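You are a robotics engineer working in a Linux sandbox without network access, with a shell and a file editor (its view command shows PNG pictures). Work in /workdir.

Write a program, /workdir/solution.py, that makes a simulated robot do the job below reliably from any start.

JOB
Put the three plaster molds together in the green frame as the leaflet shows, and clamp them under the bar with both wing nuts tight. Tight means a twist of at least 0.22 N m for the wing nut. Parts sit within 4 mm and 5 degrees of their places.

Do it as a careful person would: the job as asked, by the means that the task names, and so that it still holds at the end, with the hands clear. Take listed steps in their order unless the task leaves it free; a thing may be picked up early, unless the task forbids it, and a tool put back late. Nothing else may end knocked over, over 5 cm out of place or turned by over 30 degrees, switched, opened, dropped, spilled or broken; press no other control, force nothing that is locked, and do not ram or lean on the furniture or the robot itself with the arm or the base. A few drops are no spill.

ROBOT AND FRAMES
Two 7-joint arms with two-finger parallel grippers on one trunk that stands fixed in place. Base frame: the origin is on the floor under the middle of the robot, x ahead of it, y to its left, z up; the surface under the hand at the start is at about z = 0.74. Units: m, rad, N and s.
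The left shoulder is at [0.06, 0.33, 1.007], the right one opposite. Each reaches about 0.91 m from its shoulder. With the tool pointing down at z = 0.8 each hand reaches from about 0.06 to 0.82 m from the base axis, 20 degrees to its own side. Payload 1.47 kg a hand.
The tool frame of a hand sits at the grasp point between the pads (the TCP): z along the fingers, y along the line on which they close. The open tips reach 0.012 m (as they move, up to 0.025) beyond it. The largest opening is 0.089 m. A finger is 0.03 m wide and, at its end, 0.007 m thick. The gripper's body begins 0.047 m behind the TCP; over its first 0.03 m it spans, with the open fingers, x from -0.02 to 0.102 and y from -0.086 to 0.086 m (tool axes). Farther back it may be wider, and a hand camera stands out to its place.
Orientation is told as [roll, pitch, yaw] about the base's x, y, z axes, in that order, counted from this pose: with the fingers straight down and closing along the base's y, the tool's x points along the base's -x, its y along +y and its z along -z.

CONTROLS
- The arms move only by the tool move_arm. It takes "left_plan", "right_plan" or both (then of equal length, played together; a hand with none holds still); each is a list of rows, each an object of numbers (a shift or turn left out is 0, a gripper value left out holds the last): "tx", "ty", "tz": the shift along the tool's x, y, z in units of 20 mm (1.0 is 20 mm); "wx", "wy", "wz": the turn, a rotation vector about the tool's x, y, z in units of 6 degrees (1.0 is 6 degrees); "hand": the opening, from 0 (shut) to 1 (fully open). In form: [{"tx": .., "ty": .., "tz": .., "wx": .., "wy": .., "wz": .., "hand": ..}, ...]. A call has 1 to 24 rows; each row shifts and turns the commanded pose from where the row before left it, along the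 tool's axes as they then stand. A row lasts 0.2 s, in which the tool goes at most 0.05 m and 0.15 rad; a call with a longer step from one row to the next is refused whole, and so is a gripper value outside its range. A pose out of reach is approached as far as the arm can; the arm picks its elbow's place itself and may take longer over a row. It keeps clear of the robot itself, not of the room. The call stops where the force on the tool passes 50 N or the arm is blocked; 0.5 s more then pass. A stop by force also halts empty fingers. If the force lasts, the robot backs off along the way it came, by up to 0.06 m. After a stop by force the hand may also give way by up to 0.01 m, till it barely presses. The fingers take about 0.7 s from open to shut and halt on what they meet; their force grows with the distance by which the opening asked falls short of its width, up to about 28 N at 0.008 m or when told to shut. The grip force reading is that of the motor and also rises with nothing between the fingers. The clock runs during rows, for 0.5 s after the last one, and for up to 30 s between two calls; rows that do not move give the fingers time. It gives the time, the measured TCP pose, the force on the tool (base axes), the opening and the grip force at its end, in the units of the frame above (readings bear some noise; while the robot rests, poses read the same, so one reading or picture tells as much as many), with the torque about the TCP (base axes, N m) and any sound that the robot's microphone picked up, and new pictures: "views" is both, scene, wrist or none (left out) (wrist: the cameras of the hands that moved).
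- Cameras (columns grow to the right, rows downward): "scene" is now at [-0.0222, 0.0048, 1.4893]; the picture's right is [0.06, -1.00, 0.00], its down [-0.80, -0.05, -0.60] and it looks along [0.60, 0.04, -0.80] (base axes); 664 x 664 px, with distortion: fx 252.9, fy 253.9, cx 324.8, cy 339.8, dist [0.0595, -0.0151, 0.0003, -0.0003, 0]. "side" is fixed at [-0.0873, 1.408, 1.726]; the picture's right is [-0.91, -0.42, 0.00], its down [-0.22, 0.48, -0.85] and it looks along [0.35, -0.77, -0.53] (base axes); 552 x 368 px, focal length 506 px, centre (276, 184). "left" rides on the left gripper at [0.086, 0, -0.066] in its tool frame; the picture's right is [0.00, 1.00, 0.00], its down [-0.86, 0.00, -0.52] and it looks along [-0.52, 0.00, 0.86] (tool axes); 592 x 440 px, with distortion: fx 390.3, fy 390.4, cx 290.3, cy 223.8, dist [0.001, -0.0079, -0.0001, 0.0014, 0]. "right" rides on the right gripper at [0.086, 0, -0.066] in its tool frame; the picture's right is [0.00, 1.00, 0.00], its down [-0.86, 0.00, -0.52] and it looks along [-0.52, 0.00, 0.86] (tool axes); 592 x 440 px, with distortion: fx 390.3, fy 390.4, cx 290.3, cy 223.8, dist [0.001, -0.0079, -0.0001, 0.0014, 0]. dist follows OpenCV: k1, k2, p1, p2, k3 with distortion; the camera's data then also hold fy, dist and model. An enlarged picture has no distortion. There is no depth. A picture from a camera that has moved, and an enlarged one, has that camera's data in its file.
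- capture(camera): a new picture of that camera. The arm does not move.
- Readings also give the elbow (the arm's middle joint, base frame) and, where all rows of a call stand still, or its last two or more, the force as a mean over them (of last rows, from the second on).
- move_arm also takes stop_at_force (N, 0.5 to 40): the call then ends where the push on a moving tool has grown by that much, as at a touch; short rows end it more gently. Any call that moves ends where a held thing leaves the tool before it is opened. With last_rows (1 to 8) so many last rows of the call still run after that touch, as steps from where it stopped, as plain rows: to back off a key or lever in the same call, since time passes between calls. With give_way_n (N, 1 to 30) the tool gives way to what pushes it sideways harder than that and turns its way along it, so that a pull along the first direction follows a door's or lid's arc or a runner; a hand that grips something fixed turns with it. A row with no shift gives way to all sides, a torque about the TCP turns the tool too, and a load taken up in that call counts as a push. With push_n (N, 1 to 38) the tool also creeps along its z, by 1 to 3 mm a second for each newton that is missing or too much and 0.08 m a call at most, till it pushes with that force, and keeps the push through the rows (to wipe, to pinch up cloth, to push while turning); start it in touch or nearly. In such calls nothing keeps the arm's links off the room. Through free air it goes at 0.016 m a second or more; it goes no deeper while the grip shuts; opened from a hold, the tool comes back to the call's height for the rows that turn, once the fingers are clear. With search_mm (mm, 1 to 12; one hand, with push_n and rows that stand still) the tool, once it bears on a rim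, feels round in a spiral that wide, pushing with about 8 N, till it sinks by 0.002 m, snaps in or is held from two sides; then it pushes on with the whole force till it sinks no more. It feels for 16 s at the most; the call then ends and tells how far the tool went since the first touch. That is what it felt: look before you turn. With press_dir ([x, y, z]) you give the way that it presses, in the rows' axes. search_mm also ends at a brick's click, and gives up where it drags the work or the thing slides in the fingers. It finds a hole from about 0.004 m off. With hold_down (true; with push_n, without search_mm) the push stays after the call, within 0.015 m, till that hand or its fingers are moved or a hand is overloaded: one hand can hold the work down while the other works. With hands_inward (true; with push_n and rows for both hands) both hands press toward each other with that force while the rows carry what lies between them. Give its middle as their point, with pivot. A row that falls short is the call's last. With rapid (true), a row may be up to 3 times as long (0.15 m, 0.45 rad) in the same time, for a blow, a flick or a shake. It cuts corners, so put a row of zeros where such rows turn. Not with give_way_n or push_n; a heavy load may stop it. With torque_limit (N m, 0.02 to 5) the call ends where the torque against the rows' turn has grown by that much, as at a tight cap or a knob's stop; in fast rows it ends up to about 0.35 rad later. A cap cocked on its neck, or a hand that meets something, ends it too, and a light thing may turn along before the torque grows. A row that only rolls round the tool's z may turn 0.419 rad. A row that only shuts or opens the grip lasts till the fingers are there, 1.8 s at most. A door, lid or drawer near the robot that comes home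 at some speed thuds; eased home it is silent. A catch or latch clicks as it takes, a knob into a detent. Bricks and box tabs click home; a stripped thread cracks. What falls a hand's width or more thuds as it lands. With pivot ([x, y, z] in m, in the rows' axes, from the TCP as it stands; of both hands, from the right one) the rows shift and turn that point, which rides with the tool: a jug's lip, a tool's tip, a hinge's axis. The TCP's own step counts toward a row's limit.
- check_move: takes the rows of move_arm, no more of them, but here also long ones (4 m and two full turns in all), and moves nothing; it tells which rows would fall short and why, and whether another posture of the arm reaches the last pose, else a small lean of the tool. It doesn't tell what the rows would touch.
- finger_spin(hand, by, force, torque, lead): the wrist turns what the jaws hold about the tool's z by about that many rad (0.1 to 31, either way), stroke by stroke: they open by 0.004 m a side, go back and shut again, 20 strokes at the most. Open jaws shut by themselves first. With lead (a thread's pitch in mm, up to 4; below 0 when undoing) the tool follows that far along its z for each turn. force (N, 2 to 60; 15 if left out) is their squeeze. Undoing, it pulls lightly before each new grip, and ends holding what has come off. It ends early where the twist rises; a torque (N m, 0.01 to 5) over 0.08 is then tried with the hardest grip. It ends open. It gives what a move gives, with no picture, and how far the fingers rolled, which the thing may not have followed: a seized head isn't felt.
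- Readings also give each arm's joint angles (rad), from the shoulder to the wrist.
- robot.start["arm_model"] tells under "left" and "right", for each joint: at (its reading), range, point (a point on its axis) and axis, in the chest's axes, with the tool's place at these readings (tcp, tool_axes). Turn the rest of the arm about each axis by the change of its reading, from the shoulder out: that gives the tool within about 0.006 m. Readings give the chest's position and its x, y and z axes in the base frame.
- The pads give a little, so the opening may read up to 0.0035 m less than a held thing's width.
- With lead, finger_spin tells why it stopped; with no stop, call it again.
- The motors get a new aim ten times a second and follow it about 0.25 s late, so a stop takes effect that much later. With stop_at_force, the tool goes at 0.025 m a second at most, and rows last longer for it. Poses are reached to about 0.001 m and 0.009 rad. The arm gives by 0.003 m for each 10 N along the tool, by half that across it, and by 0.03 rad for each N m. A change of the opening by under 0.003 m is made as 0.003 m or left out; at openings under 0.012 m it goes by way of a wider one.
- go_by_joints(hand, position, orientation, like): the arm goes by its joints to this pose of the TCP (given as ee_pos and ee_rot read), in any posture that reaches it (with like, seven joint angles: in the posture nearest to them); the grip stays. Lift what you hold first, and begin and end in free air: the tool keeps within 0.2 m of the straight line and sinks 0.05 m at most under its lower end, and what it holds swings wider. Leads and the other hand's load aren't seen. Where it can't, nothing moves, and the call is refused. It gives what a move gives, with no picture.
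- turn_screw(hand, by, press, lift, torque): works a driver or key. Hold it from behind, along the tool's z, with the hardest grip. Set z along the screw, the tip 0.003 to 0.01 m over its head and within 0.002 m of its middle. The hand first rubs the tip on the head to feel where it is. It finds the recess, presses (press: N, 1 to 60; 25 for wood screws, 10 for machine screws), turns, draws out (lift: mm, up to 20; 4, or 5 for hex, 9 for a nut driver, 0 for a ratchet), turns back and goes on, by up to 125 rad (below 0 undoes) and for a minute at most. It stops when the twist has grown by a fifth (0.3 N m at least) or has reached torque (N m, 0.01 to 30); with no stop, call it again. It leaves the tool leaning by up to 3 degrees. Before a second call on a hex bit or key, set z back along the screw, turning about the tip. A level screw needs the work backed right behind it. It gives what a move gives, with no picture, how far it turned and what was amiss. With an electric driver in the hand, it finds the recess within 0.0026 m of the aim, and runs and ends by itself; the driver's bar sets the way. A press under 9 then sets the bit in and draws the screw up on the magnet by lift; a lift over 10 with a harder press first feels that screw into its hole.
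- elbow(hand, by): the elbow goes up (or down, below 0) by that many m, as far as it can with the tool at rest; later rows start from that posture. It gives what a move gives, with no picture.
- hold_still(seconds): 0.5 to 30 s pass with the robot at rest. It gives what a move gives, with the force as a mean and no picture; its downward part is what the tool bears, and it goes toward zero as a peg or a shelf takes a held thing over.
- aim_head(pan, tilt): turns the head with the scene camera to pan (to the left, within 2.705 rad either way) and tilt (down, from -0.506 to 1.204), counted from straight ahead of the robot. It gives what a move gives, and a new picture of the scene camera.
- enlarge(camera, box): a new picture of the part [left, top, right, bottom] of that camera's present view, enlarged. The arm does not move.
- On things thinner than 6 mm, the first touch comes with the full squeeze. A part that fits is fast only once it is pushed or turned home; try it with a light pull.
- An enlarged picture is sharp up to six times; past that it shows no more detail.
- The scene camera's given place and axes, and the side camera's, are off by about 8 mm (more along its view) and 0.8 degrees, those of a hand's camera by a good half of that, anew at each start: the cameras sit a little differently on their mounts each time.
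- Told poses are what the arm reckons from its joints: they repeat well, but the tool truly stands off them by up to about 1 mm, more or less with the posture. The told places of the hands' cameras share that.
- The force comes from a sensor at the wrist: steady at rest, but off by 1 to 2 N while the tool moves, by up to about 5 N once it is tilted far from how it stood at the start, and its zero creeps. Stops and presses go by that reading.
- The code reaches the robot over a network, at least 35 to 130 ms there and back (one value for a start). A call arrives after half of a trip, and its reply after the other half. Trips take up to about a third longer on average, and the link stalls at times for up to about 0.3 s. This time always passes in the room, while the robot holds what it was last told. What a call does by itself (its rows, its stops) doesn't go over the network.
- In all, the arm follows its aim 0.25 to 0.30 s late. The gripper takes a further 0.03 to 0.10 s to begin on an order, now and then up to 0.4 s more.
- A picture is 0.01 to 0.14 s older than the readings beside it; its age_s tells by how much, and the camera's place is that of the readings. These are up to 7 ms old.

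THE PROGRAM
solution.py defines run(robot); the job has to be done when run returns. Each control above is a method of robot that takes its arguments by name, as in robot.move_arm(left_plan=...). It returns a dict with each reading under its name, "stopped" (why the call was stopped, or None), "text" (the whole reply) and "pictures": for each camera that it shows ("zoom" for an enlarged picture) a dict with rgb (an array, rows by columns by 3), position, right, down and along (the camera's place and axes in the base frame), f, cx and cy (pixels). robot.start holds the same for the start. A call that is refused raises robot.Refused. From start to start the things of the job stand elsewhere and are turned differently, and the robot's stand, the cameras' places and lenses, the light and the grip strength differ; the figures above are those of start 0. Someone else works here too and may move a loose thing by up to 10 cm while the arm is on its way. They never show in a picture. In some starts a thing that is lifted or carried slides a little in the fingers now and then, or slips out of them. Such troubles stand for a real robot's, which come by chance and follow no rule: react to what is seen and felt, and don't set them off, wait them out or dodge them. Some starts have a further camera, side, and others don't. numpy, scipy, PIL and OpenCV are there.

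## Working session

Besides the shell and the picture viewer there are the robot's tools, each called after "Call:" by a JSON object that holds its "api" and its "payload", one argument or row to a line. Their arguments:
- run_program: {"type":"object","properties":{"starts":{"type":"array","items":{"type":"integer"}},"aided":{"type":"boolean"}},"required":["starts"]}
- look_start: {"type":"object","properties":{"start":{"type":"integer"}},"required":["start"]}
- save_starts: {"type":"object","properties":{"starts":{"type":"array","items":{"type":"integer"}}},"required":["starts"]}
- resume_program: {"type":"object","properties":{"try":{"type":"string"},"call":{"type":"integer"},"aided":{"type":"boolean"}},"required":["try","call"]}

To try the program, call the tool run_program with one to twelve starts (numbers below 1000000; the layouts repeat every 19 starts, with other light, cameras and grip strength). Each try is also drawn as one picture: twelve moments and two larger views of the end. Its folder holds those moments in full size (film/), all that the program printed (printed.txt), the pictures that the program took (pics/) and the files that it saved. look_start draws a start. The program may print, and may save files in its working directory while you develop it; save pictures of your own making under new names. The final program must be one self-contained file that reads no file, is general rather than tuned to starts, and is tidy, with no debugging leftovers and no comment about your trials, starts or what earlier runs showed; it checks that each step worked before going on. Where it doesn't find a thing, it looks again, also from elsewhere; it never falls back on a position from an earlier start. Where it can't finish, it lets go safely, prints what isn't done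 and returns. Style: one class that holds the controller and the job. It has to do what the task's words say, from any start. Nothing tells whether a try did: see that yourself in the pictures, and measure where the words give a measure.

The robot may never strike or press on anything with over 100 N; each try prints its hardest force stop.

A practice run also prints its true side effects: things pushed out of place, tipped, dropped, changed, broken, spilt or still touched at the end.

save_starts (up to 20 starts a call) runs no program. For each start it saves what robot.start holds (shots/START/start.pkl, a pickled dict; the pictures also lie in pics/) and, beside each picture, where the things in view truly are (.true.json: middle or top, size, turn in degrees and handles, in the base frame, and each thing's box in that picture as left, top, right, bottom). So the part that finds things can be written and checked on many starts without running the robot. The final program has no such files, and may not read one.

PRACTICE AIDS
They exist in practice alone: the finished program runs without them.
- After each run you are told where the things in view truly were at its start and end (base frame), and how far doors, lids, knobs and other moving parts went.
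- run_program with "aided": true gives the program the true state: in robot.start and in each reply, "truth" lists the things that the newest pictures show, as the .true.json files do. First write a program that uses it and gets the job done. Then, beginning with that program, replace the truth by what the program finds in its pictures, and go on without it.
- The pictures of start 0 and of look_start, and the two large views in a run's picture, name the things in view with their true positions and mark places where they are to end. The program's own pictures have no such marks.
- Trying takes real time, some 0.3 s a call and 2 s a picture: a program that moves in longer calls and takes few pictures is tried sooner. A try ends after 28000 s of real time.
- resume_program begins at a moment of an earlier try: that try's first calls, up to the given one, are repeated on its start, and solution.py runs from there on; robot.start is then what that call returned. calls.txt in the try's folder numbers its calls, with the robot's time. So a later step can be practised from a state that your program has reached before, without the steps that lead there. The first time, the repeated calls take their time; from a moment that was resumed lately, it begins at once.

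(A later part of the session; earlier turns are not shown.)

```bash
cd /workdir/runs/027_start48; ls | head -50; cat ../../dev/edge_test.py; tail -40 log.txt | cut -c1-250
```

```text
calls.txt
film
film.png
g001.jpg
g001.pkl
g002.jpg
g002.pkl
g003.jpg
g003.pkl
g004.jpg
g004.pkl
g005.jpg
g005.pkl
g006.jpg
g006.pkl
g007.jpg
g007.pkl
g008.jpg
g008.pkl
g009.jpg
g009.pkl
g010.jpg
g010.pkl
g011.jpg
g011.pkl
g012.jpg
g012.pkl
g013.jpg
g013.pkl
g014.jpg
g014.pkl
g015.jpg
g015.pkl
g016.jpg
g016.pkl
g017.jpg
g017.pkl
g018.jpg
g018.pkl
g019.jpg
g019.pkl
g020.jpg
g020.pkl
g021.jpg
g021.pkl
g022.jpg
g022.pkl
g023.jpg
g023.pkl
g024.jpg
class EdgeTest(MoldAssembly):
    def test(self):
        rng = np.random.default_rng(int(abs(self.reply["left_ee_pos"][0]) * 1e4) + int(self.reply["pictures"]["scene"]["rgb"].sum() % 1000))
        for hand in SIDE:
            self.drive(hand, glide(self.aims[hand], shift(z=1.12 - self.aims[hand][2, 3]) @ self.aims[hand]))
            self.busy = hand
            self.park()
        self.survey()
        nuts = sorted([t for t in self.scene if t.kind == "nut"], key=lambda t: np.abs(np.abs(moved(inverse(self.board.pose), t.pose[:3, 3]))[:2] - (0.39, 0.165)).min())
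        spare = nuts[1].pose
        self.seen = len(self.scene)
        places = STEPS["wing nuts"][1]
        for case in range(12):
            t0, n, ok = self.reply["t"], 0, False
            for n in range(12):
                nuts = sorted([t for t in self.scene if t.kind == "nut"], key=lambda t: apart(t.pose, spare)[0])
                if len(nuts) < 2:
                    break
                other, nut = nuts
                if not lies_by_a_step(self.site(nut), nut) and nut.pose[2, 3] > BOARD + 0.006 and (n or case == 0):
                    ok = True
                    break
                self.scene = but(self.scene, other); self.clutter.append(other)
                self.study_nuts()
                move = self.choose("nut", places)
                self.scene.append(self.clutter.pop())
                if move is None:
                    LOG("NO MOVE"); self.survey()
                    if n > 2: break
                    continue
                if move.final:
                    ok = True
                    break
                self.carry_out(move)
            LOG("CASE", case, "moves", n, "time", round(self.reply["t"] - t0), "ok" if ok else "FAILED")
            if not ok:
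                return
            site, holds = self.prospects(nut)
            holds = [h for h in holds if not h.rough and not h.final]
            for _ in range(120):
                d = rng.uniform(-0.005, 0.008)
                l = (rng.uniform(-0.36, 0.36), -0.165 - d, 0) if rng.random() < 0.5 else (rng.choice([-1, 1]) * (0.39 + d), rng.uniform(-0.15, 0.1), 0)
                xy = moved(self.board.pose, np.array(l))[:2]
                yaw = rng.uniform(0, 360)
                targets = [set_on(nut.body, turn("z", yaw) @ turn("x", rng.uniform(85, 115)) @ s, *xy, BOARD) for s in KINDS["nut"].spins]
                if depth_in(site.wide, carried(targets[0], nut.body.points)) < 0.002:
                    move = best_move(site, self.chains, holds, targets, [0, 0], 9)
                    if move:
                        break
            else:
                LOG("NO EDGE")
                spots = free_spots(site, nut)
                targets = [set_on(nut.body, turn("z", rng.uniform(0, 360)), *spots[rng.integers(len(spots))][0], BOARD) for _ in range(10)]
                move = best_move(site, self.chains, self.prospects(nut)[1], targets, rng.uniform(0, 5, 10))
                if not move: return
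            LOG("EDGE", np.round(l, 3))
            move.item, move.slot, move.by, move.rest = nut, None, lambda hold: None, move.target
            self.carry_out(move)
            LOG("PLACED")
            self.misses = []


def run(robot):
    m = EdgeTest(robot)
    try:
        m.test()
    finally:
        STATE(m)
  revise foot [455.0, 269.4, 762.7] yaw 39.9 tilt 1.0 R0.75/0.98/3.81
  revise foot [347.4, 318.5, 763.4] yaw 172.1 tilt 0.9 R0.78/1.00/3.12
  revise half [352.6, -259.2, 785.2] yaw -35.4 tilt 0.3 R0.73/0.95/3.81
  revise half [377.1, 214.2, 785.1] yaw -167.0 tilt 0.3 R0.81/0.94/3.10
  revise half [483.3, 178.5, 785.1] yaw -64.4 tilt 0.2 R0.71/0.83/4.71
  revise half [582.5, -279.8, 785.2] yaw -148.9 tilt 0.3 R0.75/0.89/4.69
  revise half [585.1, 176.2, 785.0] yaw 36.7 tilt 0.3 R0.80/0.84/4.70
  revise half [464.0, -283.8, 785.0] yaw 30.0 tilt 0.4 R0.72/0.94/3.58
  revise nut [318.2, 51.1, 747.9] yaw -133.9 tilt 111.2 R0.60/0.84/1.44
  revise nut [363.9, 116.4, 758.9] yaw 131.7 tilt 119.0 R0.67/0.94/1.75
STUDY 3 nut [318.1, 51.1, 747.6] yaw -133.9 tilt 111.2 -> nut [318.3, 51.4, 748.0] yaw -133.2 tilt 111.7 0.76 t 1045.3
  glance study nut [318.3, 51.4, 748.0] yaw -133.2 tilt 111.7 e0 c0 l0
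  saved g063
  glance study nut [318.3, 51.4, 748.0] yaw -133.2 tilt 111.7 e0 c0 l0
  saved g064
  glance study nut [318.3, 51.4, 748.0] yaw -133.2 tilt 111.7 e0 c0 l0
  saved g065
NO MOVE
SURVEY t 1045.3
  elbow left 0.008 0.005 [  1. -47. -17. 127. -12.  98. -12.] [ -5. -46. -13. 127. -10.  98. -16.] [-0.12  0.35  1.24] [0.0009 0.1719] 1.0 None
  off 2.4 0.19
  frame 0.64 0.64 frame [559.2, -49.5, 752.0] yaw -90.0 tilt 0.0
  revise bar [438.9, -49.9, 760.9] yaw -90.0 tilt 3.7 R0.79/0.76/11.32
  revise collar [389.7, -485.6, 758.4] yaw 8.3 tilt 8.5 R0.86/0.96/2.03
  revise collar [623.6, -482.6, 758.3] yaw 18.0 tilt 7.5 R0.88/0.88/2.02
  revise collar [614.7, -385.1, 764.1] yaw 90.0 tilt 0.4 R0.85/0.79/2.57
  revise foot [679.2, 306.3, 760.0] yaw 81.9 tilt 11.9 R0.82/0.97/4.17
  revise foot [454.9, 269.3, 762.6] yaw 39.9 tilt 1.1 R0.74/0.98/3.85
  revise foot [347.2, 318.6, 763.2] yaw 172.0 tilt 1.2 R0.79/1.00/3.16
  revise half [352.6, -259.4, 785.2] yaw -35.4 tilt 0.2 R0.73/0.95/3.77
  revise half [377.0, 214.1, 785.0] yaw -167.0 tilt 0.2 R0.83/0.94/3.08
  revise half [483.3, 178.6, 784.9] yaw -64.5 tilt 0.3 R0.72/0.84/4.77
  revise half [582.5, -279.9, 785.2] yaw -149.0 tilt 0.3 R0.74/0.89/4.69
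  revise half [584.9, 176.2, 785.0] yaw 36.7 tilt 0.3 R0.81/0.85/4.69
  revise half [463.9, -283.8, 785.1] yaw 30.0 tilt 0.7 R0.71/0.95/3.58
  revise nut [318.1, 51.1, 747.8] yaw -133.5 tilt 111.4 R0.60/0.85/1.44
  revise nut [363.8, 116.4, 759.1] yaw 131.9 tilt 119.0 R0.67/0.94/1.76
CASE 6 moves 3 time 332 FAILED
END t 1124.6
STATE ({'left': [[0.999982, -0.004928, -0.003433, 0.002352], [0.004948, 0.999972, 0.005651, -0.002159], [0.003405, -0.005668, 0.999978, -0.009339], [0.0, 0.0, 0.0, 1.0]], 'right': [[0.999983, -0.005488, 0.001782, 0.00154], [0.00549, 0.999985, -0.0008
```

```bash
cd /workdir/dev; wc -l *.py; cat plan.py
```

```text
     7 b3.py
    41 base.py
    10 build.py
    33 collect.py
    67 data.py
    20 dbg.py
    53 dimfit.py
    68 edge_test.py
   159 geo.py
   743 job.py
   113 kin.py
    31 meas.py
    55 models.py
    12 mont.py
   144 parts.py
   393 plan.py
    14 t1.py
   574 vis.py
   394 vis_old.py
    26 x_reach.py
    19 x_track.py
  2976 total
from geo import *
from parts import *
from vis import *
from kin import *
# ---------------------------------------------------------------- room to move

ORIGIN, CELLS = np.array([0.0, -0.8, TABLE]), (1100, 1600)
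GAP = 3 * MM


def skin(low, high, step):
    """Points on the faces of the frustum between two rects."""
    counts = (np.ptp(np.r_[low, high], axis=0) / step).astype(int) + 2
    grid = np.stack(np.meshgrid(*[np.linspace(0, 1, n) for n in counts]), -1).reshape(-1, 3)
    grid = grid[(grid % 1 == 0).any(1)]
    first, last = (loop[0] + grid * (loop[2] - loop[0]) for loop in (low, high))
    return first + grid[:, 2:] * (last - first)


@lru_cache(maxsize=None)
def hand_skin(width, gap=GAP):
    """Points on a hand, in the tool's frame, whose fingers move between a width and a gap beyond it."""
    inner, outer, tip = width / 2 / MM, (width / 2 + gap) / MM, finger_tip(width) / MM
    pad = ((12.5, 7, 0), (15, 7, 3), (15, 7, 40))
    link = ((9, 7, 7), (9, 12.5, 10), (10, 12.5, 47), (10, 31, 64), (10, 41, 84), (10, 41, 100))
    patches = []
    for side in (-1, 1):
        for profile, step in ((pad, 4.5), (link, 8)):
            cuts = [rect(-x, x, side * inner, side * (outer + y), tip - back) for x, y, back in profile]
            patches += [skin(a, b, step) for a, b in zip(cuts, cuts[1:])]
    for low, high, step in ((rect(-25, 25, -53, 53, -47), rect(-35, 35, -53, 53, -150), 11),
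                            (rect(30, 110, -27, 27, -46), rect(30, 114, -27, 27, -102), 11),
                            (rect(-59, -30, -19, 19, -88), rect(-59, -30, -19, 19, -132), 11),
                            (plate(90, 90, -150), plate(100, 100, -300), 22)):
        patches.append(skin(low, high, step))
    return (np.vstack(patches) * MM).astype(np.float32)


def relief(scene):
    """The heights of the things' tops (mm over the table) on a grid of 1 mm."""
    top = np.zeros(CELLS, np.uint8)
    for item in scene:
        for solid in item.body.solids:
            corners = (moved(item.pose, solid) - ORIGIN) / MM
            low = corners.min(0)[:2].astype(int).clip(0, CELLS)
            high = (corners.max(0)[:2].astype(int) + 2).clip(0, CELLS)
            patch = top[low[0]:high[0], low[1]:high[1]]
            x, y = np.ogrid[low[0]:high[0], low[1]:high[1]]
            roof = np.full(patch.shape, min(corners[:, 2].max(), 254))
            for a, b, c, d in np.unique(ConvexHull(corners).equations.round(4), axis=0):
                if c > -0.2:
                    roof = np.minimum(roof, (0.5 * np.hypot(a, b) - a * x - b * y - d) / max(c, 1e-3))
            outline = cv2.convexHull(np.rint(corners[:, 1::-1] - low[::-1]).astype(np.int32))
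            if patch.size:
                inside = cv2.fillConvexPoly(np.zeros_like(patch), outline, 1)
                np.maximum(patch, inside * np.rint(roof.clip(0)).astype(np.uint8), out=patch)
    return top


def make_site(scene, misses=()):
    """The relief of a scene, bare and widened by several margins, and the tool poses that failed in it."""
    top = relief(scene)
    tight, easy = (cv2.dilate(top, cv2.getStructuringElement(cv2.MORPH_ELLIPSE, (n, n))) for n in (5, 13))
    wide, far = (cv2.dilate(top, np.ones((n, n), np.uint8)) for n in (37, 111))
    return Record(top=top, tight=tight, easy=easy, wide=wide, far=far, misses=misses)


def depth_in(top, points):
    """How far the deepest of each set of points (axes before points) lies under a relief."""
    x, y = (((points[..., k, :] - ORIGIN[k]) / MM + 0.5).astype(np.int32).clip(0, CELLS[k] - 1) for k in (0, 1))
    return (top[x, y] * np.float32(MM) - points[..., 2, :]).max(-1) + TABLE


def lies_by_a_step(site, item):
    """Whether the ground under a thing, or right beside it, is uneven."""
    under = moved(item.pose, 1.15 * item.body.points) * (1, 1, 0)
    return np.ptp(depth_in(site.top, under[..., None])) > 2 * MM


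def carried(poses, points):
    poses = np.asarray(poses, np.float32)
    return poses[..., :3, :3] @ points.T.astype(np.float32) + poses[..., :3, 3:]


def backed_off(tools, distance):
    """Tool poses moved as nearly upwards as they can be along their pads."""
    across, out = tools[..., :3, 1], tools.copy()
    out[..., :3, 3] += distance * unit(UP - across * across[..., 2:])
    return out


def arched(top, margin, poses, points):
    """The poses, raised to a smooth arch that keeps the points a margin over a relief."""
    z = poses[:, 2, 3] + (depth_in(top, carried(poses, points)) + margin).clip(0)
    z = np.maximum(z, np.minimum(np.maximum(np.r_[z[1:], 0], np.r_[0, z[:-1]]), z + 0.03))
    for _ in range(len(z) ** 2):
        z[1:-1] = np.maximum(z[1:-1], (z[:-2] + z[2:]) / 2)
    return np.array([shift(z=height - place[2, 3]) @ place for height, place in zip(z, poses)])


def passage(top, margin, chain, joints, start, goal, points):
    """The poses that lead the hand's points from start to goal, a margin over a relief."""
    level = np.array(route(chain, joints, start, goal, min(0.03, 5 * margin)))
    for _ in range(3):
        level[:, :2, 3] = within_reach(chain, arched(top, margin, level, points))[:, :2, 3]
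    arch = arched(top, margin, level, points)
    marks = [start, arch[0], *arch, arch[-1], goal]
    return [step for a, b in zip(marks, marks[1:]) for step in glide(a, b, swing=0.145)]


# ---------------------------------------------------------------- grasps

def grasp_pose(axis, side, angle, anchor, across, past, width):
    """The tool's pose in a thing's frame. It closes along an axis, comes at an angle about it, and has
    its tips so far (mm) across and past an anchor."""
    closing = side * np.eye(3)[axis]
    ahead = Rotation.from_rotvec(np.radians(angle) * np.eye(3)[axis]).apply(-np.eye(3)[1 if axis == 2 else 2])
    tips = pose(np.c_[np.cross(closing, ahead), closing, ahead], np.multiply(anchor, MM))
    return tips @ shift(across * MM, 0, past * MM - finger_tip(width))


def block_grasps(size, axes):
    """Grasps of a block (mm) along the axes, given with their costs; small or lopsided holds cost more."""
    grasps, half = [], np.array(size) / 2
    pad = np.stack(np.meshgrid(np.arange(-14, 15, 2), 0, np.arange(-39, 0, 2)), -1).reshape(-1, 3)
    for (axis, extra), side, angle, across, past in product(axes.items(), (1, -1), range(0, 360, 15),
                                                             (0, 10, -10, 20, -20), (4, 0, -5, -11, -18)):
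        width = size[axis] * MM
        tool = grasp_pose(axis, side, angle, (0, 0, 0), across, past, width)
        touch = moved(tool, pad * MM + finger_tip(width) * UP) / MM
        touch = touch[(np.abs(touch) < half).all(1)]
        if len(touch) > 45 and half @ np.abs(tool[:3, 2]) + past < 44:
            weak = 2.5 * max(0, 1 - len(touch) / 110) + (np.linalg.norm(touch.mean(0)) / 25) ** 2
            grasps.append(Record(tool=tool, width=width, cost=extra + weak, final=True, rough=False))
    return grasps


def nut_grasps():
    """A nut is screwed on by the faces of its wings, and turned over by their tips."""
    grasps = [Record(tool=grasp_pose(1, side, 0, (0, 0, 0), 0, -2.5, 0.0033), width=0.0033, cost=0.0, final=True,
                     rough=False) for side in (1, -1)]
    bites = [*product((0, 5, -5, 9, -9), (5, 8)), (9, 3.5), (-9, 3.5)]
    for side, angle, (across, past) in product((1, -1), range(0, 360, 5), bites):
        grasps.append(Record(tool=grasp_pose(0, side, angle, (0, 0, 2.4), across, past, 0.046), width=0.046,
                             cost=(across / 12) ** 2 + (8 - past) / 5, final=False, rough=False))
    return grasps


def hung_straight(seat, grasp):
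    """A nut's seat in the fingers, with its base where it is but turned as the grasp would have it."""
    base = KINDS["nut"].body.low * UP
    return shift(*moved(seat, base) - moved(inverse(grasp), base)) @ inverse(grasp)


def bearing(item):
    """The pose that a thing's grasps go by: a nut that has rolled on to one wing is taken as if level."""
    roll = (np.degrees(np.arctan2(*item.pose[2, :2])) + 90) % 180 - 90
    rolled = item.kind == "nut" and abs(item.pose[2, 2]) < 0.5 and abs(roll) < 16
    return item.pose @ turn("z", -roll) if rolled else item.pose


def bite(points, slack=0.0):
    """Where the pads meet a thing, whose points are given from the middle of the finger tips; None if they miss."""
    points = points[(np.abs(points[:, 0]) < 0.012 + slack) & (points[:, 2] < slack - MM)]
    return points[[points[:, 1].argmin(), points[:, 1].argmax()]] if len(points) > 20 else None


def plumb_pinches(site, nut):
    """Plumb pinches of a nut, as deep as there is room for, as (tool pose, width, cost). They cost more
    where the pads don't meet it face to face, meet a slope with their edges, or hold only its top."""
    facets = [solid[facet] for solid in nut.body.solids for facet in ConvexHull(solid).simplices]
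    points = moved(nut.pose, along_lines(facets, MM)[0])
    for yaw, across in product(range(0, 360, 15), np.arange(-16, 17, 4) * MM):
        tips = shift(*nut.pose[:2, 3], lowest(nut.body, nut.pose)) @ turn("z", yaw) @ TOOL_DOWN @ shift(across)
        for _ in range(3):
            ends = bite(moved(inverse(tips), points))
            if ends is None:
                break
            width = round(ends[1, 1] - ends[0, 1], 3)
            tool = tips @ shift(0, ends[:, 1].mean(), -finger_tip(width))
            depth = depth_in(site.tight, carried(tool, hand_skin(width)))
            if depth > -0.9 * MM:
                tips = shift(z=depth + MM) @ tips
                continue
            skew = np.linalg.norm((ends[1] - ends[0])[::2]) / max(width, MM)
            slope = np.abs(bite(moved(inverse(tips), points), 0.004) - ends)[:, 1].max() / 0.004
            shallow = max(0.0, (tips[2, 3] - nut.pose[2, 3]) / 0.002 + 1)
            if width > 0.008 and skew < 0.8 and slope < 1.6:
                yield tool, width, 4 + 10 * skew + 3 * slope + 2 * shallow
            break


def pinches(site, nut):
    """Grasps for a nut that lies askew, as at the board's edge: shallow ones by its wings' tips, and plumb ones."""
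    grasps = [(nut.pose @ grasp_pose(0, side, angle, (0, 0, 2.4), across, 2, 0.046), 0.046, 3.5 + (across / 12) ** 2)
              for side, angle, across in product((1, -1), range(0, 360, 10), (0, 6, -6, 10, -10))]
    return [Record(tool=inverse(bearing(nut)) @ tool, width=width, cost=cost, final=False, rough=True)
            for tool, width, cost in grasps + list(plumb_pinches(site, nut))]


GRASPS = {"foot": block_grasps((52, 84, 22), {0: 0, 1: 5, 2: 1}),
          "collar": block_grasps((52, 84, 24), {0: 0, 1: 5, 2: 1}),
          "half": block_grasps((52, 43, 66), {0: 0, 1: 1.5, 2: 3}),
          "bar": block_grasps((60, 44, 18), {1: 0, 2: 1}),
          "nut": nut_grasps()}


# ---------------------------------------------------------------- planning

EASY = 7.0


def lean_of(tools):
    return np.degrees(np.arccos(-tools[..., 2, 2].clip(-1, 1)))


def lean_cost(tools):
    return np.where((lean_of(tools) < 68) & (np.abs(tools[..., 2, 1]) < 0.6), lean_of(tools) / 30, np.inf)


def crowding(site, tools, width):
    """The cost of the hand's coming near to things at the tool poses; infinite where it would touch."""
    points = carried(tools, hand_skin(width))
    depth = depth_in(site.tight, points)
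    near = np.maximum(depth_in(site.easy, points), depth)
    askew = (depth < 0) & (np.abs(tools[:, 2, 1]) > 0.05)
    for distance in (0.02, 0.045):
        later = depth_in(site.tight, carried(backed_off(tools[askew], distance), hand_skin(width)))
        depth[askew] = np.maximum(depth[askew], later)
    return np.where(depth < -0.7 * MM, 1.5 * np.clip(near / (5 * MM) + 0.7, 0, 1), np.inf)


def straining(site, chain, tools):
    """The cost of an arm's reaching the tool poses and rising from them; infinite where it can't."""
    both = np.r_[tools, shift(z=0.07) @ tools @ shift(z=-0.02)]
    joints, room = postures(chain, both)
    _, points, jacobians = forward(chain, joints)
    forearm = points[:, 4, :, None] + jacobians[:, 3:, 4, None] * np.array([0.0, 0.08, 0.16])
    tool_out, wrist_out = np.sign(chain.points[0, 1]) * np.array([both[:, 1, 3], points[:, 4, 1]])
    own_side = np.minimum(tool_out, wrist_out) > -0.22
    off_trunk = points[:, 4, 0] > np.interp(wrist_out, (-0.1, 0.05, 0.2, 0.3), (0.23, 0.16, 0.14, 0.1))
    room = np.where(own_side & off_trunk & (depth_in(site.far, forearm) < -0.07), room, -1).reshape(2, -1).min(0)
    return np.where(room > 0, 2 * (1 - room / 0.4).clip(0), np.inf)


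def effort(site, chains, tools, holds):
    """The costs of the holds (grasps by a hand) at their tool poses."""
    cost = lean_cost(tools)
    for missed in site.misses:
        gaps = np.linalg.norm(tools[:, :3] - missed[:3], axis=1)
        cost += 1.5 * (gaps < (0.3, 0.3, 0.3, 0.03)).all(1)
    for width in {hold.width for hold in holds}:
        some = np.isfinite(cost) & (np.array([hold.width for hold in holds]) == width)
        cost[some] += crowding(site, tools[some], width)
    for hand, chain in chains.items():
        some = np.isfinite(cost) & np.array([hold.hand == hand for hold in holds], bool)
        if some.any():
            cost[some] += straining(site, chain, tools[some])
    return cost


def holds_at(site, chains, place, holds):
    """The holds that work on a thing at a place, with the effort added to their costs, best first."""
    costs = effort(site, chains, place @ np.array([hold.tool for hold in holds]), holds) if holds else []
    found = [Record(**dict(vars(hold), cost=hold.cost + cost, origin=hold))
             for hold, cost in zip(holds, costs) if cost < np.inf]
    return sorted(found, key=lambda hold: hold.cost)


def by_either_hand(grasps):
    return [Record(hand=hand, **vars(grasp)) for grasp in grasps for hand in SIDE]


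def best_move(site, chains, holds, targets, extras, limit=np.inf):
    """The cheapest hold and target, with a cost under the limit; None if there is none."""
    if not holds:
        return None
    tools = (np.array(targets)[:, None] @ np.array([hold.tool for hold in holds])).reshape(-1, 4, 4)
    known = np.add.outer(extras, [hold.cost for hold in holds]).ravel()
    least, best = known + lean_cost(tools), None
    for some in np.array_split(np.argsort(least), len(least) // 120 + 1)[:50]:
        if least[some[0]] >= limit:
            break
        costs = known[some] + effort(site, chains, tools[some], [holds[k % len(holds)] for k in some])
        if costs.min() < limit:
            limit, (target, hold) = costs.min(), divmod(some[costs.argmin()], len(holds))
            best = Record(cost=limit, hold=holds[hold], target=targets[target], final=False)
    return best


def free_spots(site, item):
    """Places on the bare board with room for a thing, and their costs: roomy and near ones cost less."""
    bare = cv2.distanceTransform((site.top == round((BOARD - TABLE) / MM)).astype(np.uint8), cv2.DIST_L2, 3)
    x, y = np.mgrid[0:CELLS[0]:5, 0:CELLS[1]:5].reshape(2, -1)
    room = bare[x, y] * MM - min(np.linalg.norm(item.body.high[:2]), 0.045)
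    places, spots = np.c_[x, y][room > 0] * MM + ORIGIN[:2], []
    cost = 2 * (1 - room[room > 0] / 0.04).clip(0) + np.linalg.norm(places - item.pose[:2, 3], axis=1)
    while len(spots) < 30 and cost.size and cost.min() < np.inf:
        spots.append((places[cost.argmin()], cost.min()))
        cost[np.linalg.norm(places - spots[-1][0], axis=1) < 0.06] = np.inf
    return spots


def few_of(holds, count, degrees):
    """The best holds that differ in hand, or by so much in direction."""
    kept = []
    for hold in sorted(holds, key=lambda hold: hold.cost):
        if all(hold.hand != other.hand or apart(hold.tool, other.tool)[1] > degrees for other in kept):
            kept.append(hold)
        if len(kept) == count:
            break
    return kept


BARE = make_site([])


def on_bare_table(item, rest, holds):
    return holds_at(BARE, {}, set_on(item.body, rest, 0.5, 0.0, TABLE), holds)


def lay_down(site, chains, spots, item, holds, rest, slants, onward, limit):
    """The best move to a spot where a thing, let go at one of the slants, comes to a rest from which
    one of the onward holds (None: no matter) can take it. Its by() plans it anew for another hold."""
    places = np.array([set_on(item.body, turn("z", yaw) @ rest, *spot, BOARD)
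                       for spot, _ in spots for yaw in range(0, 360, 20)]).reshape(-1, 4, 4)
    costs = np.repeat([cost for _, cost in spots], 18)
    costs[depth_in(site.easy, carried(places, item.body.points)) > MM] = np.inf
    if onward is not None:
        some = costs < limit
        costs[some] += np.min([hold.cost + effort(site, chains, places[some] @ hold.tool, [hold] * some.sum())
                               for hold in onward], axis=0)
    best, some = None, costs < limit
    for slant in slants if some.any() else ():
        usable = [hold.origin for hold in few_of(on_bare_table(item, rest @ turn("x", slant), holds), 20, 3)]
        targets = [set_on(item.body, pose(place[:3, :3]) @ turn("x", slant), *place[:2, 3], BOARD)
                   for place in places[some]]
        move = best_move(site, chains, usable, targets, costs[some] + (slant / 22) ** 2, limit)
        if move:
            best, limit = move, move.cost
            best.rest = set_on(item.body, pose(move.target[:3, :3]) @ turn("x", -slant), *move.target[:2, 3], BOARD)
            best.by = lambda hold: lay_down(site, chains, spots, item, [hold], rest, slants, onward, np.inf)
    return best


def ways_to_lie(kind):
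    """The rests that a kind is laid down on, from upright to upside down, each with its slants."""
    if kind == "nut":
        return [[(np.eye(4), (0, 18, -18, 24, -24, 29, -29, 34, -34))], [(turn("x", a), (0,)) for a in (97.5, -97.5)]]
    rests = ([(0, 0)], [(90, 0), (-90, 0), (0, 90), (0, -90)], [(180, 0)])
    return [[(turn("xy", rest), (0,)) for rest in tier] for tier in rests]


def move_to_goal(site, chains, item, holds, goals):
    """The best move by one of the holds straight to one of the goals that nothing lies on."""
    ways = np.array([2 * apart(item.pose, goal)[0] for goal in goals])
    ways[depth_in(site.top, carried(goals, 0.7 * item.body.corners)) > 0.005] = np.inf
    best = best_move(site, chains, [hold for hold in holds if hold.final], goals, ways)
    if best:
        best.final = True
    return best


def move_on(site, chains, spots, item, holds, goals):
    """The best move by one of the holds: to a goal, or else to a spot from where the thing can get there."""
    best = move_to_goal(site, chains, item, holds, goals)
    if not holds or (best and best.cost < EASY):
        return best
    final = by_either_hand(grasp for grasp in GRASPS[item.kind] if grasp.final)
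    onward = [hold for goal in goals for hold in holds_at(site, chains, goal, final)]
    for tier in ways_to_lie(item.kind):
        for rest, slants in tier:
            usable = few_of(on_bare_table(item, rest, onward), 6, 12)
            if usable:
                best = lay_down(site, chains, spots, item, holds, rest, slants, usable,
                                best.cost - 1 if best else np.inf) or best
        if best:
            break
        onward = [Record(**dict(vars(hold), cost=hold.cost + (slant / 22) ** 2))
                  for rest, slants in tier for slant in slants
                  for hold in on_bare_table(item, rest @ turn("x", slant), by_either_hand(GRASPS[item.kind]))]
    return best


def move_aside(site, chains, spots, item, holds):
    """The best move that takes a thing to one of the spots, lying much as it does."""
    upwards = item.pose[2, :3]
    rests = [rest for tier in ways_to_lie(item.kind) for rest, _ in tier if rest[2, :3] @ upwards > 0.8]
    for rest in rests + [pose(item.pose[:3, :3])] * (item.kind == "nut"):
        best = lay_down(site, chains, spots, item, holds, rest, (0,), None, np.inf)
        if best:
            return best
    return None
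```

```bash
cd /workdir/dev; cat job.py | sed -n 1,400p
```

```text
from geo import *
from parts import *
from vis import *
from kin import *
from plan import *
# ---------------------------------------------------------------- the job

FULL_OPENING, PITCH = 0.0888, 1.25 * MM
CAMERA = shift(0.086, 0, -0.066) @ turn("y", -31.1) @ turn("z", 90)
SURVEY = ((-0.03, 0.0, 0.45, 45, 55), (-0.03, 0.33, 0.42, 90, 80), (0.03, 0.33, 0.42, 180, 90),
          (-0.06, 0.08, 0.44, 180, 88), (-0.05, 0.05, 0.38, 270, 60), (-0.12, 0.30, 0.42, 270, 78))
RETRIES = np.array([(0, 0), (0, 0), (1.5, 0), (-1.5, 0), (0, 1.2), (0, -1.2), (3, 0), (-3, 0)]) * MM
INSPECTION = ((0, 0, 0.32, 70, 62), (0, 0, 0.33, 180, 88), (0, 0, 0.32, 280, 65))
CLOSE_UP = ((0, 0, 0.16, 60, 59), (0, 0, 0.16, 180, 59), (0, 0, 0.16, 300, 59))


class MoldAssembly:
    """Finds the parts, sets them in the frame in the leaflet's order, and tightens the nuts."""

    def __init__(self, robot):
        self.robot, self.reply = robot, robot.start
        chest = pose(np.array(self.reply["chest axes"]).T, self.reply["chest position"])
        self.chains = {hand: arm_chain(self.reply["arm_model"][hand], chest) for hand in SIDE}
        self.aims = {hand: self.tool(hand) for hand in SIDE}
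        self.mounts = {hand: np.eye(4) for hand in SIDE}
        self.scene, self.clutter, self.frame, self.board = [], [], None, None
        self.busy, self.load, self.misses, self.seen = None, None, [], 0

    # ------------------------------------------------------------ moving

    def tool(self, hand):
        rotation = Rotation.from_euler("xyz", self.reply[hand + "_ee_rot"]).as_matrix()
        return pose(rotation, self.reply[hand + "_ee_pos"]) @ TOOL_DOWN

    def opening(self, hand):
        return self.reply[hand + "_gripper_width"]

    def joints(self, hand):
        return np.array(self.reply[hand + "_joint angles"])

    def site(self, *left_out):
        return make_site(but(self.scene, *left_out) + self.clutter, self.misses)

    def send(self, hand, rows, **options):
        """Plays rows; gives whether nothing stopped them."""
        self.reply = self.robot.move_arm(**{hand + "_plan": rows}, **options)
        if self.reply["stopped"]:
            LOG("  stop", self.reply["stopped"].split(";")[0].replace("the force on the tool changed by as much as was asked", "force"), np.round(self.reply[hand + "_contact_force"], 1), np.round(self.reply[hand + "_ft_torque"], 3))  #DBG
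            self.aims[hand] = self.tool(hand)
        return not self.reply["stopped"]

    def drive(self, hand, poses, **options):
        """Moves through the poses; gives whether the hand came to the last one."""
        for leg in (poses[first:first + 23] for first in range(0, len(poses), 23)):
            if not self.send(hand, rows_of(self.aims[hand], leg) + [{}], **options):
                return False
            distance, angle = apart(self.tool(hand), leg[-1])
            if distance > 0.002 or angle > 0.8: LOG("  off", round(distance * 1000, 1), round(angle, 2))  #DBG
            if distance > 0.005 or angle > 2:
                self.aims[hand] = self.tool(hand)
                return False
            self.aims[hand] = leg[-1]
        share = 0.5 if distance < 0.003 and angle < 1 else 1.0
        self.aims[hand] = nudged(poses[-1], share * offset_of(self.tool(hand), poses[-1]))
        return True

    def poise(self, hand, goal):
        """Takes a short step, and corrects it until the hand stands exactly over the goal."""
        for _ in range(3):
            if not self.feel(hand, goal, slow=0.0) or np.hypot(*(self.tool(hand) - goal)[:2, 3]) < 0.6 * MM:
                break

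    def feel(self, hand, goal, force=6.0, slow=0.008):
        """Moves straight to the goal, gently over the last stretch; gives whether it met nothing."""
        way = goal[:3, 3] - self.aims[hand][:3, 3]
        near = shift(*-unit(way) * min(slow, np.linalg.norm(way))) @ goal
        poses = glide(self.aims[hand], near) + (glide(near, goal, step=0.0015) if slow else [])
        return self.drive(hand, poses, stop_at_force=force)

    def grip(self, hand, width):
        self.send(hand, [{"hand": float(np.clip(width / FULL_OPENING, 0, 1))}])

    def envelope(self, hand):
        """Points, in the tool's frame, on the hand and on what it holds."""
        points = hand_skin(round(self.opening(hand), 3))
        if self.load is None:
            return points
        return np.r_[points, moved(self.load.seat, self.load.item.body.points)]

    def raise_elbow(self, hand):
        """Keeps the elbow up, clear of the walls and in the posture that moves are planned for."""
        sag = elbow_sag(self.chains[hand], self.joints(hand))
        if sag > 0.006:
            before = self.joints(hand), self.tool(hand), self.reply["t"], self.reply[hand + "_elbow"]  #DBG
            self.reply = self.robot.elbow(hand=hand, by=float(sag + 0.02))
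            LOG("  elbow", hand, round(sag, 3), round(elbow_sag(self.chains[hand], self.joints(hand)), 3), np.degrees(before[0]).round(), np.degrees(self.joints(hand)).round(), np.round(before[3], 2), np.round(apart(before[1], self.tool(hand)), 4), round(self.reply["t"] - before[2], 1), self.reply["stopped"])  #DBG

    def travel(self, hand, goal, close=False):
        """Goes to a pose over whatever lies between: well over it, or close and feeling its way."""
        if self.busy not in (None, hand):
            self.park()
        self.busy, site = hand, self.site(*[self.load.item] if self.load else [])
        top, margin = (site.tight, 0.002) if close else (np.maximum(site.wide, 65), 0.02)
        for _ in range(3):
            poses = passage(top, margin, self.chains[hand], self.joints(hand), self.aims[hand], goal,
                            self.envelope(hand))
            arrived = self.drive(hand, poses, **{"stop_at_force": 8} if close else {})
            if self.reply["stopped"]:
                break
            if not close:
                self.raise_elbow(hand)
            if arrived:
                return True
            LOG("  short", np.degrees(self.joints(hand)).round(), np.degrees(postures(self.chains[hand], goal[None])[0][0]).round(), goal[:3, 3].round(3), goal[:3, 2].round(2), self.reply["text"][:300].replace("\n", " "))  #DBG
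        return False

    def above(self, hand, tool, margin):
        """The tool pose, kept in reach and raised till the hand and its load are a margin clear of everything."""
        site = self.site(*[self.load.item] if self.load else [])
        for _ in range(3):
            tool = within_reach(self.chains[hand], tool)
            tool = shift(z=max(0.0, depth_in(site.easy, carried(tool, self.envelope(hand))) + margin)) @ tool
        return tool

    def withdraw(self, hand, distance):
        """Leaves a grasp the way the fingers came."""
        start = self.aims[hand]
        near = backed_off(start, min(0.012, distance / 2))
        return self.drive(hand, glide(start, near, step=0.005) + glide(near, backed_off(start, distance), step=0.02))

    def park(self):
        if self.busy:
            self.travel(self.busy, shift(0.27, 0.45 * SIDE[self.busy], 1.12) @ turn("z", 180) @ TOOL_DOWN)
            self.busy = None

    # ------------------------------------------------------------ looking

    def view(self, hand):
        picture = self.robot.capture(camera=hand)["pictures"][hand]
        view = make_view(picture, hand, self.tool(hand), self.opening(hand))
        view.pose = view.told @ self.mounts[hand]
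        if self.load:
            self.load.item.pose = self.tool(hand) @ self.load.seat
        return view

    def tour(self, hand, centre, stations):
        """Views of the table around a centre, each from as near to its station as the arm can get."""
        views, chain = [], self.chains[hand]
        self.grip(hand, FULL_OPENING)
        for x, y, distance, yaw, slope in stations:
            eye = (shift(centre[0] + x, centre[1] + SIDE[hand] * y, BOARD) @ turn("z", SIDE[hand] * yaw + 90)
                   @ turn("x", 90 + slope) @ shift(z=-distance))
            tool = self.above(hand, eye @ inverse(CAMERA), 0.03)
            inward = unit((chain.points[0] + (0.4, 0, 0) - tool[:3, 3]) * (1, 1, 0))
            tools = np.array([shift(*step * inward) @ tool for step in np.arange(0, 0.16, 0.03)])
            reachable = postures(chain, tools)[1] > 0
            if reachable.any() and self.travel(hand, tools[reachable.argmax()]):
                views.append(self.view(hand))
        return views

    def overview(self):
        """A view from the head that shows the frame, and where that lies."""
        for pan, tilt in ((0, 0.93), (0.4, 0.8), (-0.4, 0.8), (0, 0.6)):
            self.reply = self.robot.aim_head(pan=pan, tilt=tilt)
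            view = make_view(self.reply["pictures"]["scene"])
            cells = patch_of([view], "green", [])
            if cells is not None:
                return view, cells.mean(0)
        raise RuntimeError("the frame is nowhere to be seen")

    def survey(self):
        """Looks the whole table over with both hands."""
        LOG("SURVEY t", self.reply["t"])  #DBG
        self.park()
        overview, centre = self.overview()
        views = [view for hand in SIDE for view in self.tour(hand, centre, SURVEY)]
        if self.scene:
            self.revise(views, on_table(self.board))
            return
        self.scene, self.clutter = find_setting(views, overview, self.mounts), find_rag(views)
        if not self.scene:
            raise RuntimeError("the hands' cameras don't show the frame")
        self.frame, self.board = self.scene[:2]
        find_parts(views, self.scene, on_table(self.board))
        loose = [(item, RESTING) for item in self.scene if item.kind in ("foot", "half", "collar")]
        adjust(views, loose + [(self.frame, FLAT)], self.scene, (5, 4, 3), 0.5, self.mounts)
        self.frame.pose = shift(*self.frame.pose[:2, 3], BOARD) @ turn("z", heading(self.frame.pose))
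        for item in self.parts():
            settle(views, item, self.scene)
        self.take_stock()
        LOG("mounts", {h: (to_twist(m) * 1000).round(1) for h, m in self.mounts.items()})  #DBG
        for item in self.scene: LOG("   ", show(item))  #DBG

    def revise(self, views, allowed):
        """Follows what the views still show, forgets what they don't, and adds what is lacking."""
        known, share = self.frame.pose, follow_frame(views, self.frame, self.scene)
        found = find_by_colour(views, "frame", []) if share < 0.55 else None
        if found:
            set_pose(self.frame, found.pose)
            adjust(views, [(self.frame, SLIDING)], self.scene, (16, 12, 9))
            if follow_frame(views, self.frame, self.scene) < share + 0.05:
                set_pose(self.frame, known)
        for item in [item for item in self.parts() if not self.is_fast(item)]:
            others = but(self.scene, item)
            fit = refined(views, item.kind, item.pose, others, RESTING)
            if item.kind == "nut":
                fit = refined(views, "nut", likeliest_rest(views, fit, others), others, LEVEL, (3,))
            if fit.rating.length > 5 * item.body.radius:
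                LOG("  revise", show(fit))  #DBG
                item.pose = fit.pose
                settle(views, item, self.scene)
                if fit.rating.edges < (0.42 if fit.rating.colour > 0.3 and item.kind != "nut" else 0.55):
                    self.forget(item)
        count = len(self.scene)  #DBG
        if lacking(self.scene, ["bar"]):
            bar = find_by_colour(views, "bar", self.scene)
            bar = bar and refined(views, "bar", bar.pose, self.scene)
            self.scene += [bar] if bar and bar.rating.edges > 0.45 else []
        for _, kind, places in self.open_slots():
            for slot in places:
                if lacking(self.scene, [kind]):
                    fit = refined(views, kind, self.frame.pose @ slot, self.scene, RESTING)
                    self.scene += [fit] if is_convincing(fit, 0.65) and is_vacant(fit, self.scene) else []
        find_parts(views, self.scene, allowed)
        for item in self.scene[count:]: LOG("  found", show(item))  #DBG
        self.take_stock()

    def look_for(self, spot):
        """Looks around a spot where something is amiss, and farther if a part is still lacking."""
        LOG("LOOK FOR", spot.round(3), lacking(self.scene, KINDS), "t", self.reply["t"])  #DBG
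        hand = "left" if spot[1] > 0 else "right"
        near = np.linalg.norm(MAP[..., :2] - spot[:2], axis=2) < 0.2
        self.revise(self.tour(hand, spot, INSPECTION), on_table(self.board) & near)
        if len(self.scene) < self.seen:
            self.survey()
        self.seen = len(self.scene)

    def study_nuts(self):
        """Looks from several sides at the loose nuts that may be leaning on something."""
        for nut in but(self.parts(), *self.frame.riders):
            if nut.kind == "nut" and nut.pose is not nut.studied and lies_by_a_step(self.site(nut), nut):
                views = self.tour("left" if nut.pose[1, 3] > 0 else "right", nut.pose[:3, 3], CLOSE_UP)
                views = [view for view in views if in_sight(view, nut.pose[None, :3, 3], but(self.scene, nut))[0]]
                fit = fit_askew(views, nut, self.scene) if len(views) > 1 else None
                LOG("STUDY", len(views), show(nut, False), "->", fit and show(fit, False), fit and round(fit.rating.edges, 2), "t", self.reply["t"])  #DBG
                if fit and fit.rating.edges > 0.5:
                    nut.pose = nut.studied = fit.pose
                for view in views: LOG("  glance", "study", show(nut, False), "e0 c0 l0"); SAVE(view, self.scene)  #DBG

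    def glance(self, hand, item):
        """Fits a part, and what is near it, to a new picture; gives whether that shows them as expected."""
        view = self.view(hand)
        expected = item.pose  #DBG
        by_frame = (np.abs(moved(inverse(self.frame.pose), item.pose[:3, 3])[:2]) < (0.27, 0.16)).all()
        frame_seen = not by_frame or follow_frame([view], self.frame, self.scene) > 0.35
        screwed = item.kind == "nut" and item.slot is not None
        if screwed or item.pose is item.studied:
            fit = follow_level(view, item, self.scene)
        elif self.load:
            fit = follow_held(view, item, self.scene, self.tool(hand), self.load.width, self.load.play)
        else:
            fit = follow_resting(view, item, self.scene)
        LOG("  glance", "held" if self.load else "", show(fit, False), "e%.2f c%.2f l%.2f" % (fit.rating.edges, fit.rating.colour, fit.rating.length), "moved", (offset_of(fit.pose, expected) * np.repeat([1000, 57.3], 3)).round(1), "dz", round(1000 * fit.dz, 1))  #DBG
        seen = (frame_seen or screwed) and fit.rating.edges > (0.5 if item.kind == "nut" else 0.4)
        if seen:
            item.pose = fit.pose
        for other in but(self.parts(), item):
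            if seen and apart(other.pose, item.pose)[0] < 0.1 and not self.is_fast(other):
                seen = follow_neighbour(view, other, self.scene) or other.slot is None
        SAVE(view, self.scene)  #DBG
        return seen

    def review(self, hand, item):
        """Steps back from a part and sees how it lies."""
        if not (self.travel(hand, self.above(hand, self.aims[hand] @ shift(z=-0.03), 0.01))
                and self.glance(hand, item)):
            self.look_for(item.pose[:3, 3])
        self.take_stock()

    # ------------------------------------------------------------ keeping stock

    def parts(self):
        return [item for item in self.scene if item.kind in GRASPS]

    def forget(self, item):
        LOG("  forget", show(item))  #DBG
        self.scene = but(self.scene, item)
        self.frame.riders = but(self.frame.riders, item)

    def misfit(self, item, slot):  #DBG
        offset = inverse(self.frame.pose @ slot) @ item.pose  #DBG
        return np.hypot(*offset[:2, 3]), abs(offset[2, 3]), min(apart(offset, s)[1] for s in KINDS[item.kind].spins)  #DBG
    def sits_in(self, item, slot):
        """Whether a part is where a slot would have it; a nut is noted when it is screwed on."""
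        offset = inverse(self.frame.pose @ slot) @ item.pose
        if item.kind == "nut":
            return item.slot is slot
        return np.hypot(*offset[:2, 3]) < 0.004 and abs(offset[2, 3]) < 0.003 and alike(item.kind, offset, np.eye(4), 1, 4)

    def take_stock(self):
        """Notes which parts sit in their slots, and so ride with the frame."""
        for item in self.parts():
            item.slot = next((slot for kind, places in STEPS.values() for slot in places
                              if kind == item.kind and self.sits_in(item, slot)), None)
        self.frame.riders = [item for item in self.parts() if item.slot is not None]

    def is_fast(self, item):
        """Whether a part can't have left its slot: it is screwed on, or has another one on it."""
        return item.slot is not None and (item.kind == "nut" or any(
            other.slot[2, 3] > item.slot[2, 3] and abs(other.slot[0, 3] - item.slot[0, 3]) < max(
                item.body.high[0], other.body.high[0]) for other in self.frame.riders))

    def open_slots(self):
        """The leaflet's steps that aren't done, each with its kind and its empty slots."""
        steps = [(name, kind, but(places, *[item.slot for item in self.frame.riders]))
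                 for name, (kind, places) in STEPS.items()]
        return [step for step in steps if step[2]]

    def goal_in(self, kind, slot):
        """Where a part belongs: in a mold, that goes by how the mold's other parts sit in the pocket."""
        offsets = [offset_of(item.pose, self.frame.pose @ item.slot @ spin) for item in self.frame.riders
                   for spin in KINDS[item.kind].spins if kind in ("half", "collar") and item.slot[0, 3] == slot[0, 3]
                   and apart(item.pose, self.frame.pose @ item.slot @ spin)[1] < 90]
        return nudged(self.frame.pose @ slot, np.mean(offsets or [np.zeros(6)], axis=0) * (1, 1, 0, 0, 0, 1))

    # ------------------------------------------------------------ choosing

    def prospects(self, item):
        """The site around a part, and the holds that can take it there; of rough ones only the safest."""
        site = self.site(item)
        grasps = GRASPS[item.kind] + (pinches(site, item) if item.kind == "nut" else [])
        holds = holds_at(site, self.chains, bearing(item), by_either_hand(grasps))
        return site, [hold for hold in holds if not hold.rough or hold.cost < holds[0].cost + 1.5]

    def choose(self, kind, places):
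        """The best next move towards filling one of the slots; None if there is none."""
        spins = [turn("z", a) for a in range(0, 360, 90)] if kind == "nut" else KINDS[kind].spins
        goals = [self.goal_in(kind, slot) @ spin for slot in places for spin in spins]
        loose = but(self.parts(), *self.frame.riders)
        options = [(item, *self.prospects(item)) for item in loose if item.kind == kind]
        for thorough in (False, True):
            moves = []
            for item, site, holds in options:
                move = (move_on(site, self.chains, free_spots(site, item), item, holds, goals) if thorough
                        else move_to_goal(site, self.chains, item, holds, goals))
                if move:
                    move.item, move.slot = item, None
                    if move.final:
                        move.slot = min(places, key=lambda slot: apart(self.frame.pose @ slot, move.target)[0])
                    moves.append(move)
            best = min(moves, key=lambda move: move.cost, default=None)
            if best and (thorough or best.cost < EASY):
                return best
        return self.make_way([item for item, _, _ in options], goals, loose) if options else None

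    def make_way(self, wanted, goals, loose):
        """A move that takes aside the loose part nearest to the wanted ones or to their goals."""
        spots = [item.pose for item in wanted] + goals

        def nearness(other):
            return min(apart(other.pose, spot)[0] or 0.08 for spot in spots)

        for item in sorted(loose, key=nearness):
            if nearness(item) > 0.13:
                break
            site, holds = self.prospects(item)
            away = [(spot, cost) for spot, cost in free_spots(site, item)
                    if all(np.linalg.norm(spot - other[:2, 3]) > 0.1 for other in spots)]
            move = move_aside(site, self.chains, away, item, holds)
            if move:
                move.item, move.slot = item, None
                return move
        return None

    # ------------------------------------------------------------ handling

    def is_holding(self, hand, width, slack=0.006):
        return abs(self.opening(hand) - width) < slack and self.opening(hand) > 0.0015

    def approach(self, item, hold):
        """Brings the open fingers near a part and takes a close look; gives whether it is there."""
        self.grip(hold.hand, hold.width + 0.014)
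        return (self.travel(hold.hand, self.above(hold.hand, bearing(item) @ hold.tool @ shift(z=-0.085), 0.01))
                and self.glance(hold.hand, item))

    def take(self, item, hold):
        """Closes the fingers on a part, from the floor up if it lies low; gives whether they hold it."""
        hand, site, tool = hold.hand, self.site(item), bearing(item) @ hold.tool
        depths = {gap: depth_in(site.tight, carried(tool, hand_skin(hold.width, gap))) for gap in (0.007, 0.005, GAP)}
        LOG("  depths", [round(1000 * float(v), 1) for v in depths.values()])  #DBG
        if depths[GAP] > 0.002:
            return False
        gap = next(gap for gap, depth in depths.items() if depth < depths[GAP] + MM or depth < -0.003)
        if gap < 0.007:
            self.grip(hand, hold.width + 2 * gap)
        if not self.travel(hand, backed_off(tool, 0.04), close=True):
            return False
        if depths[GAP] > -0.005 and not hold.final:
            self.feel(hand, backed_off(tool, depths[GAP] - 0.003), 3.0, 0.014)
            growth = (finger_tip(hold.width) - finger_tip(hold.width + 2 * gap)) * -tool[2, 2]
```

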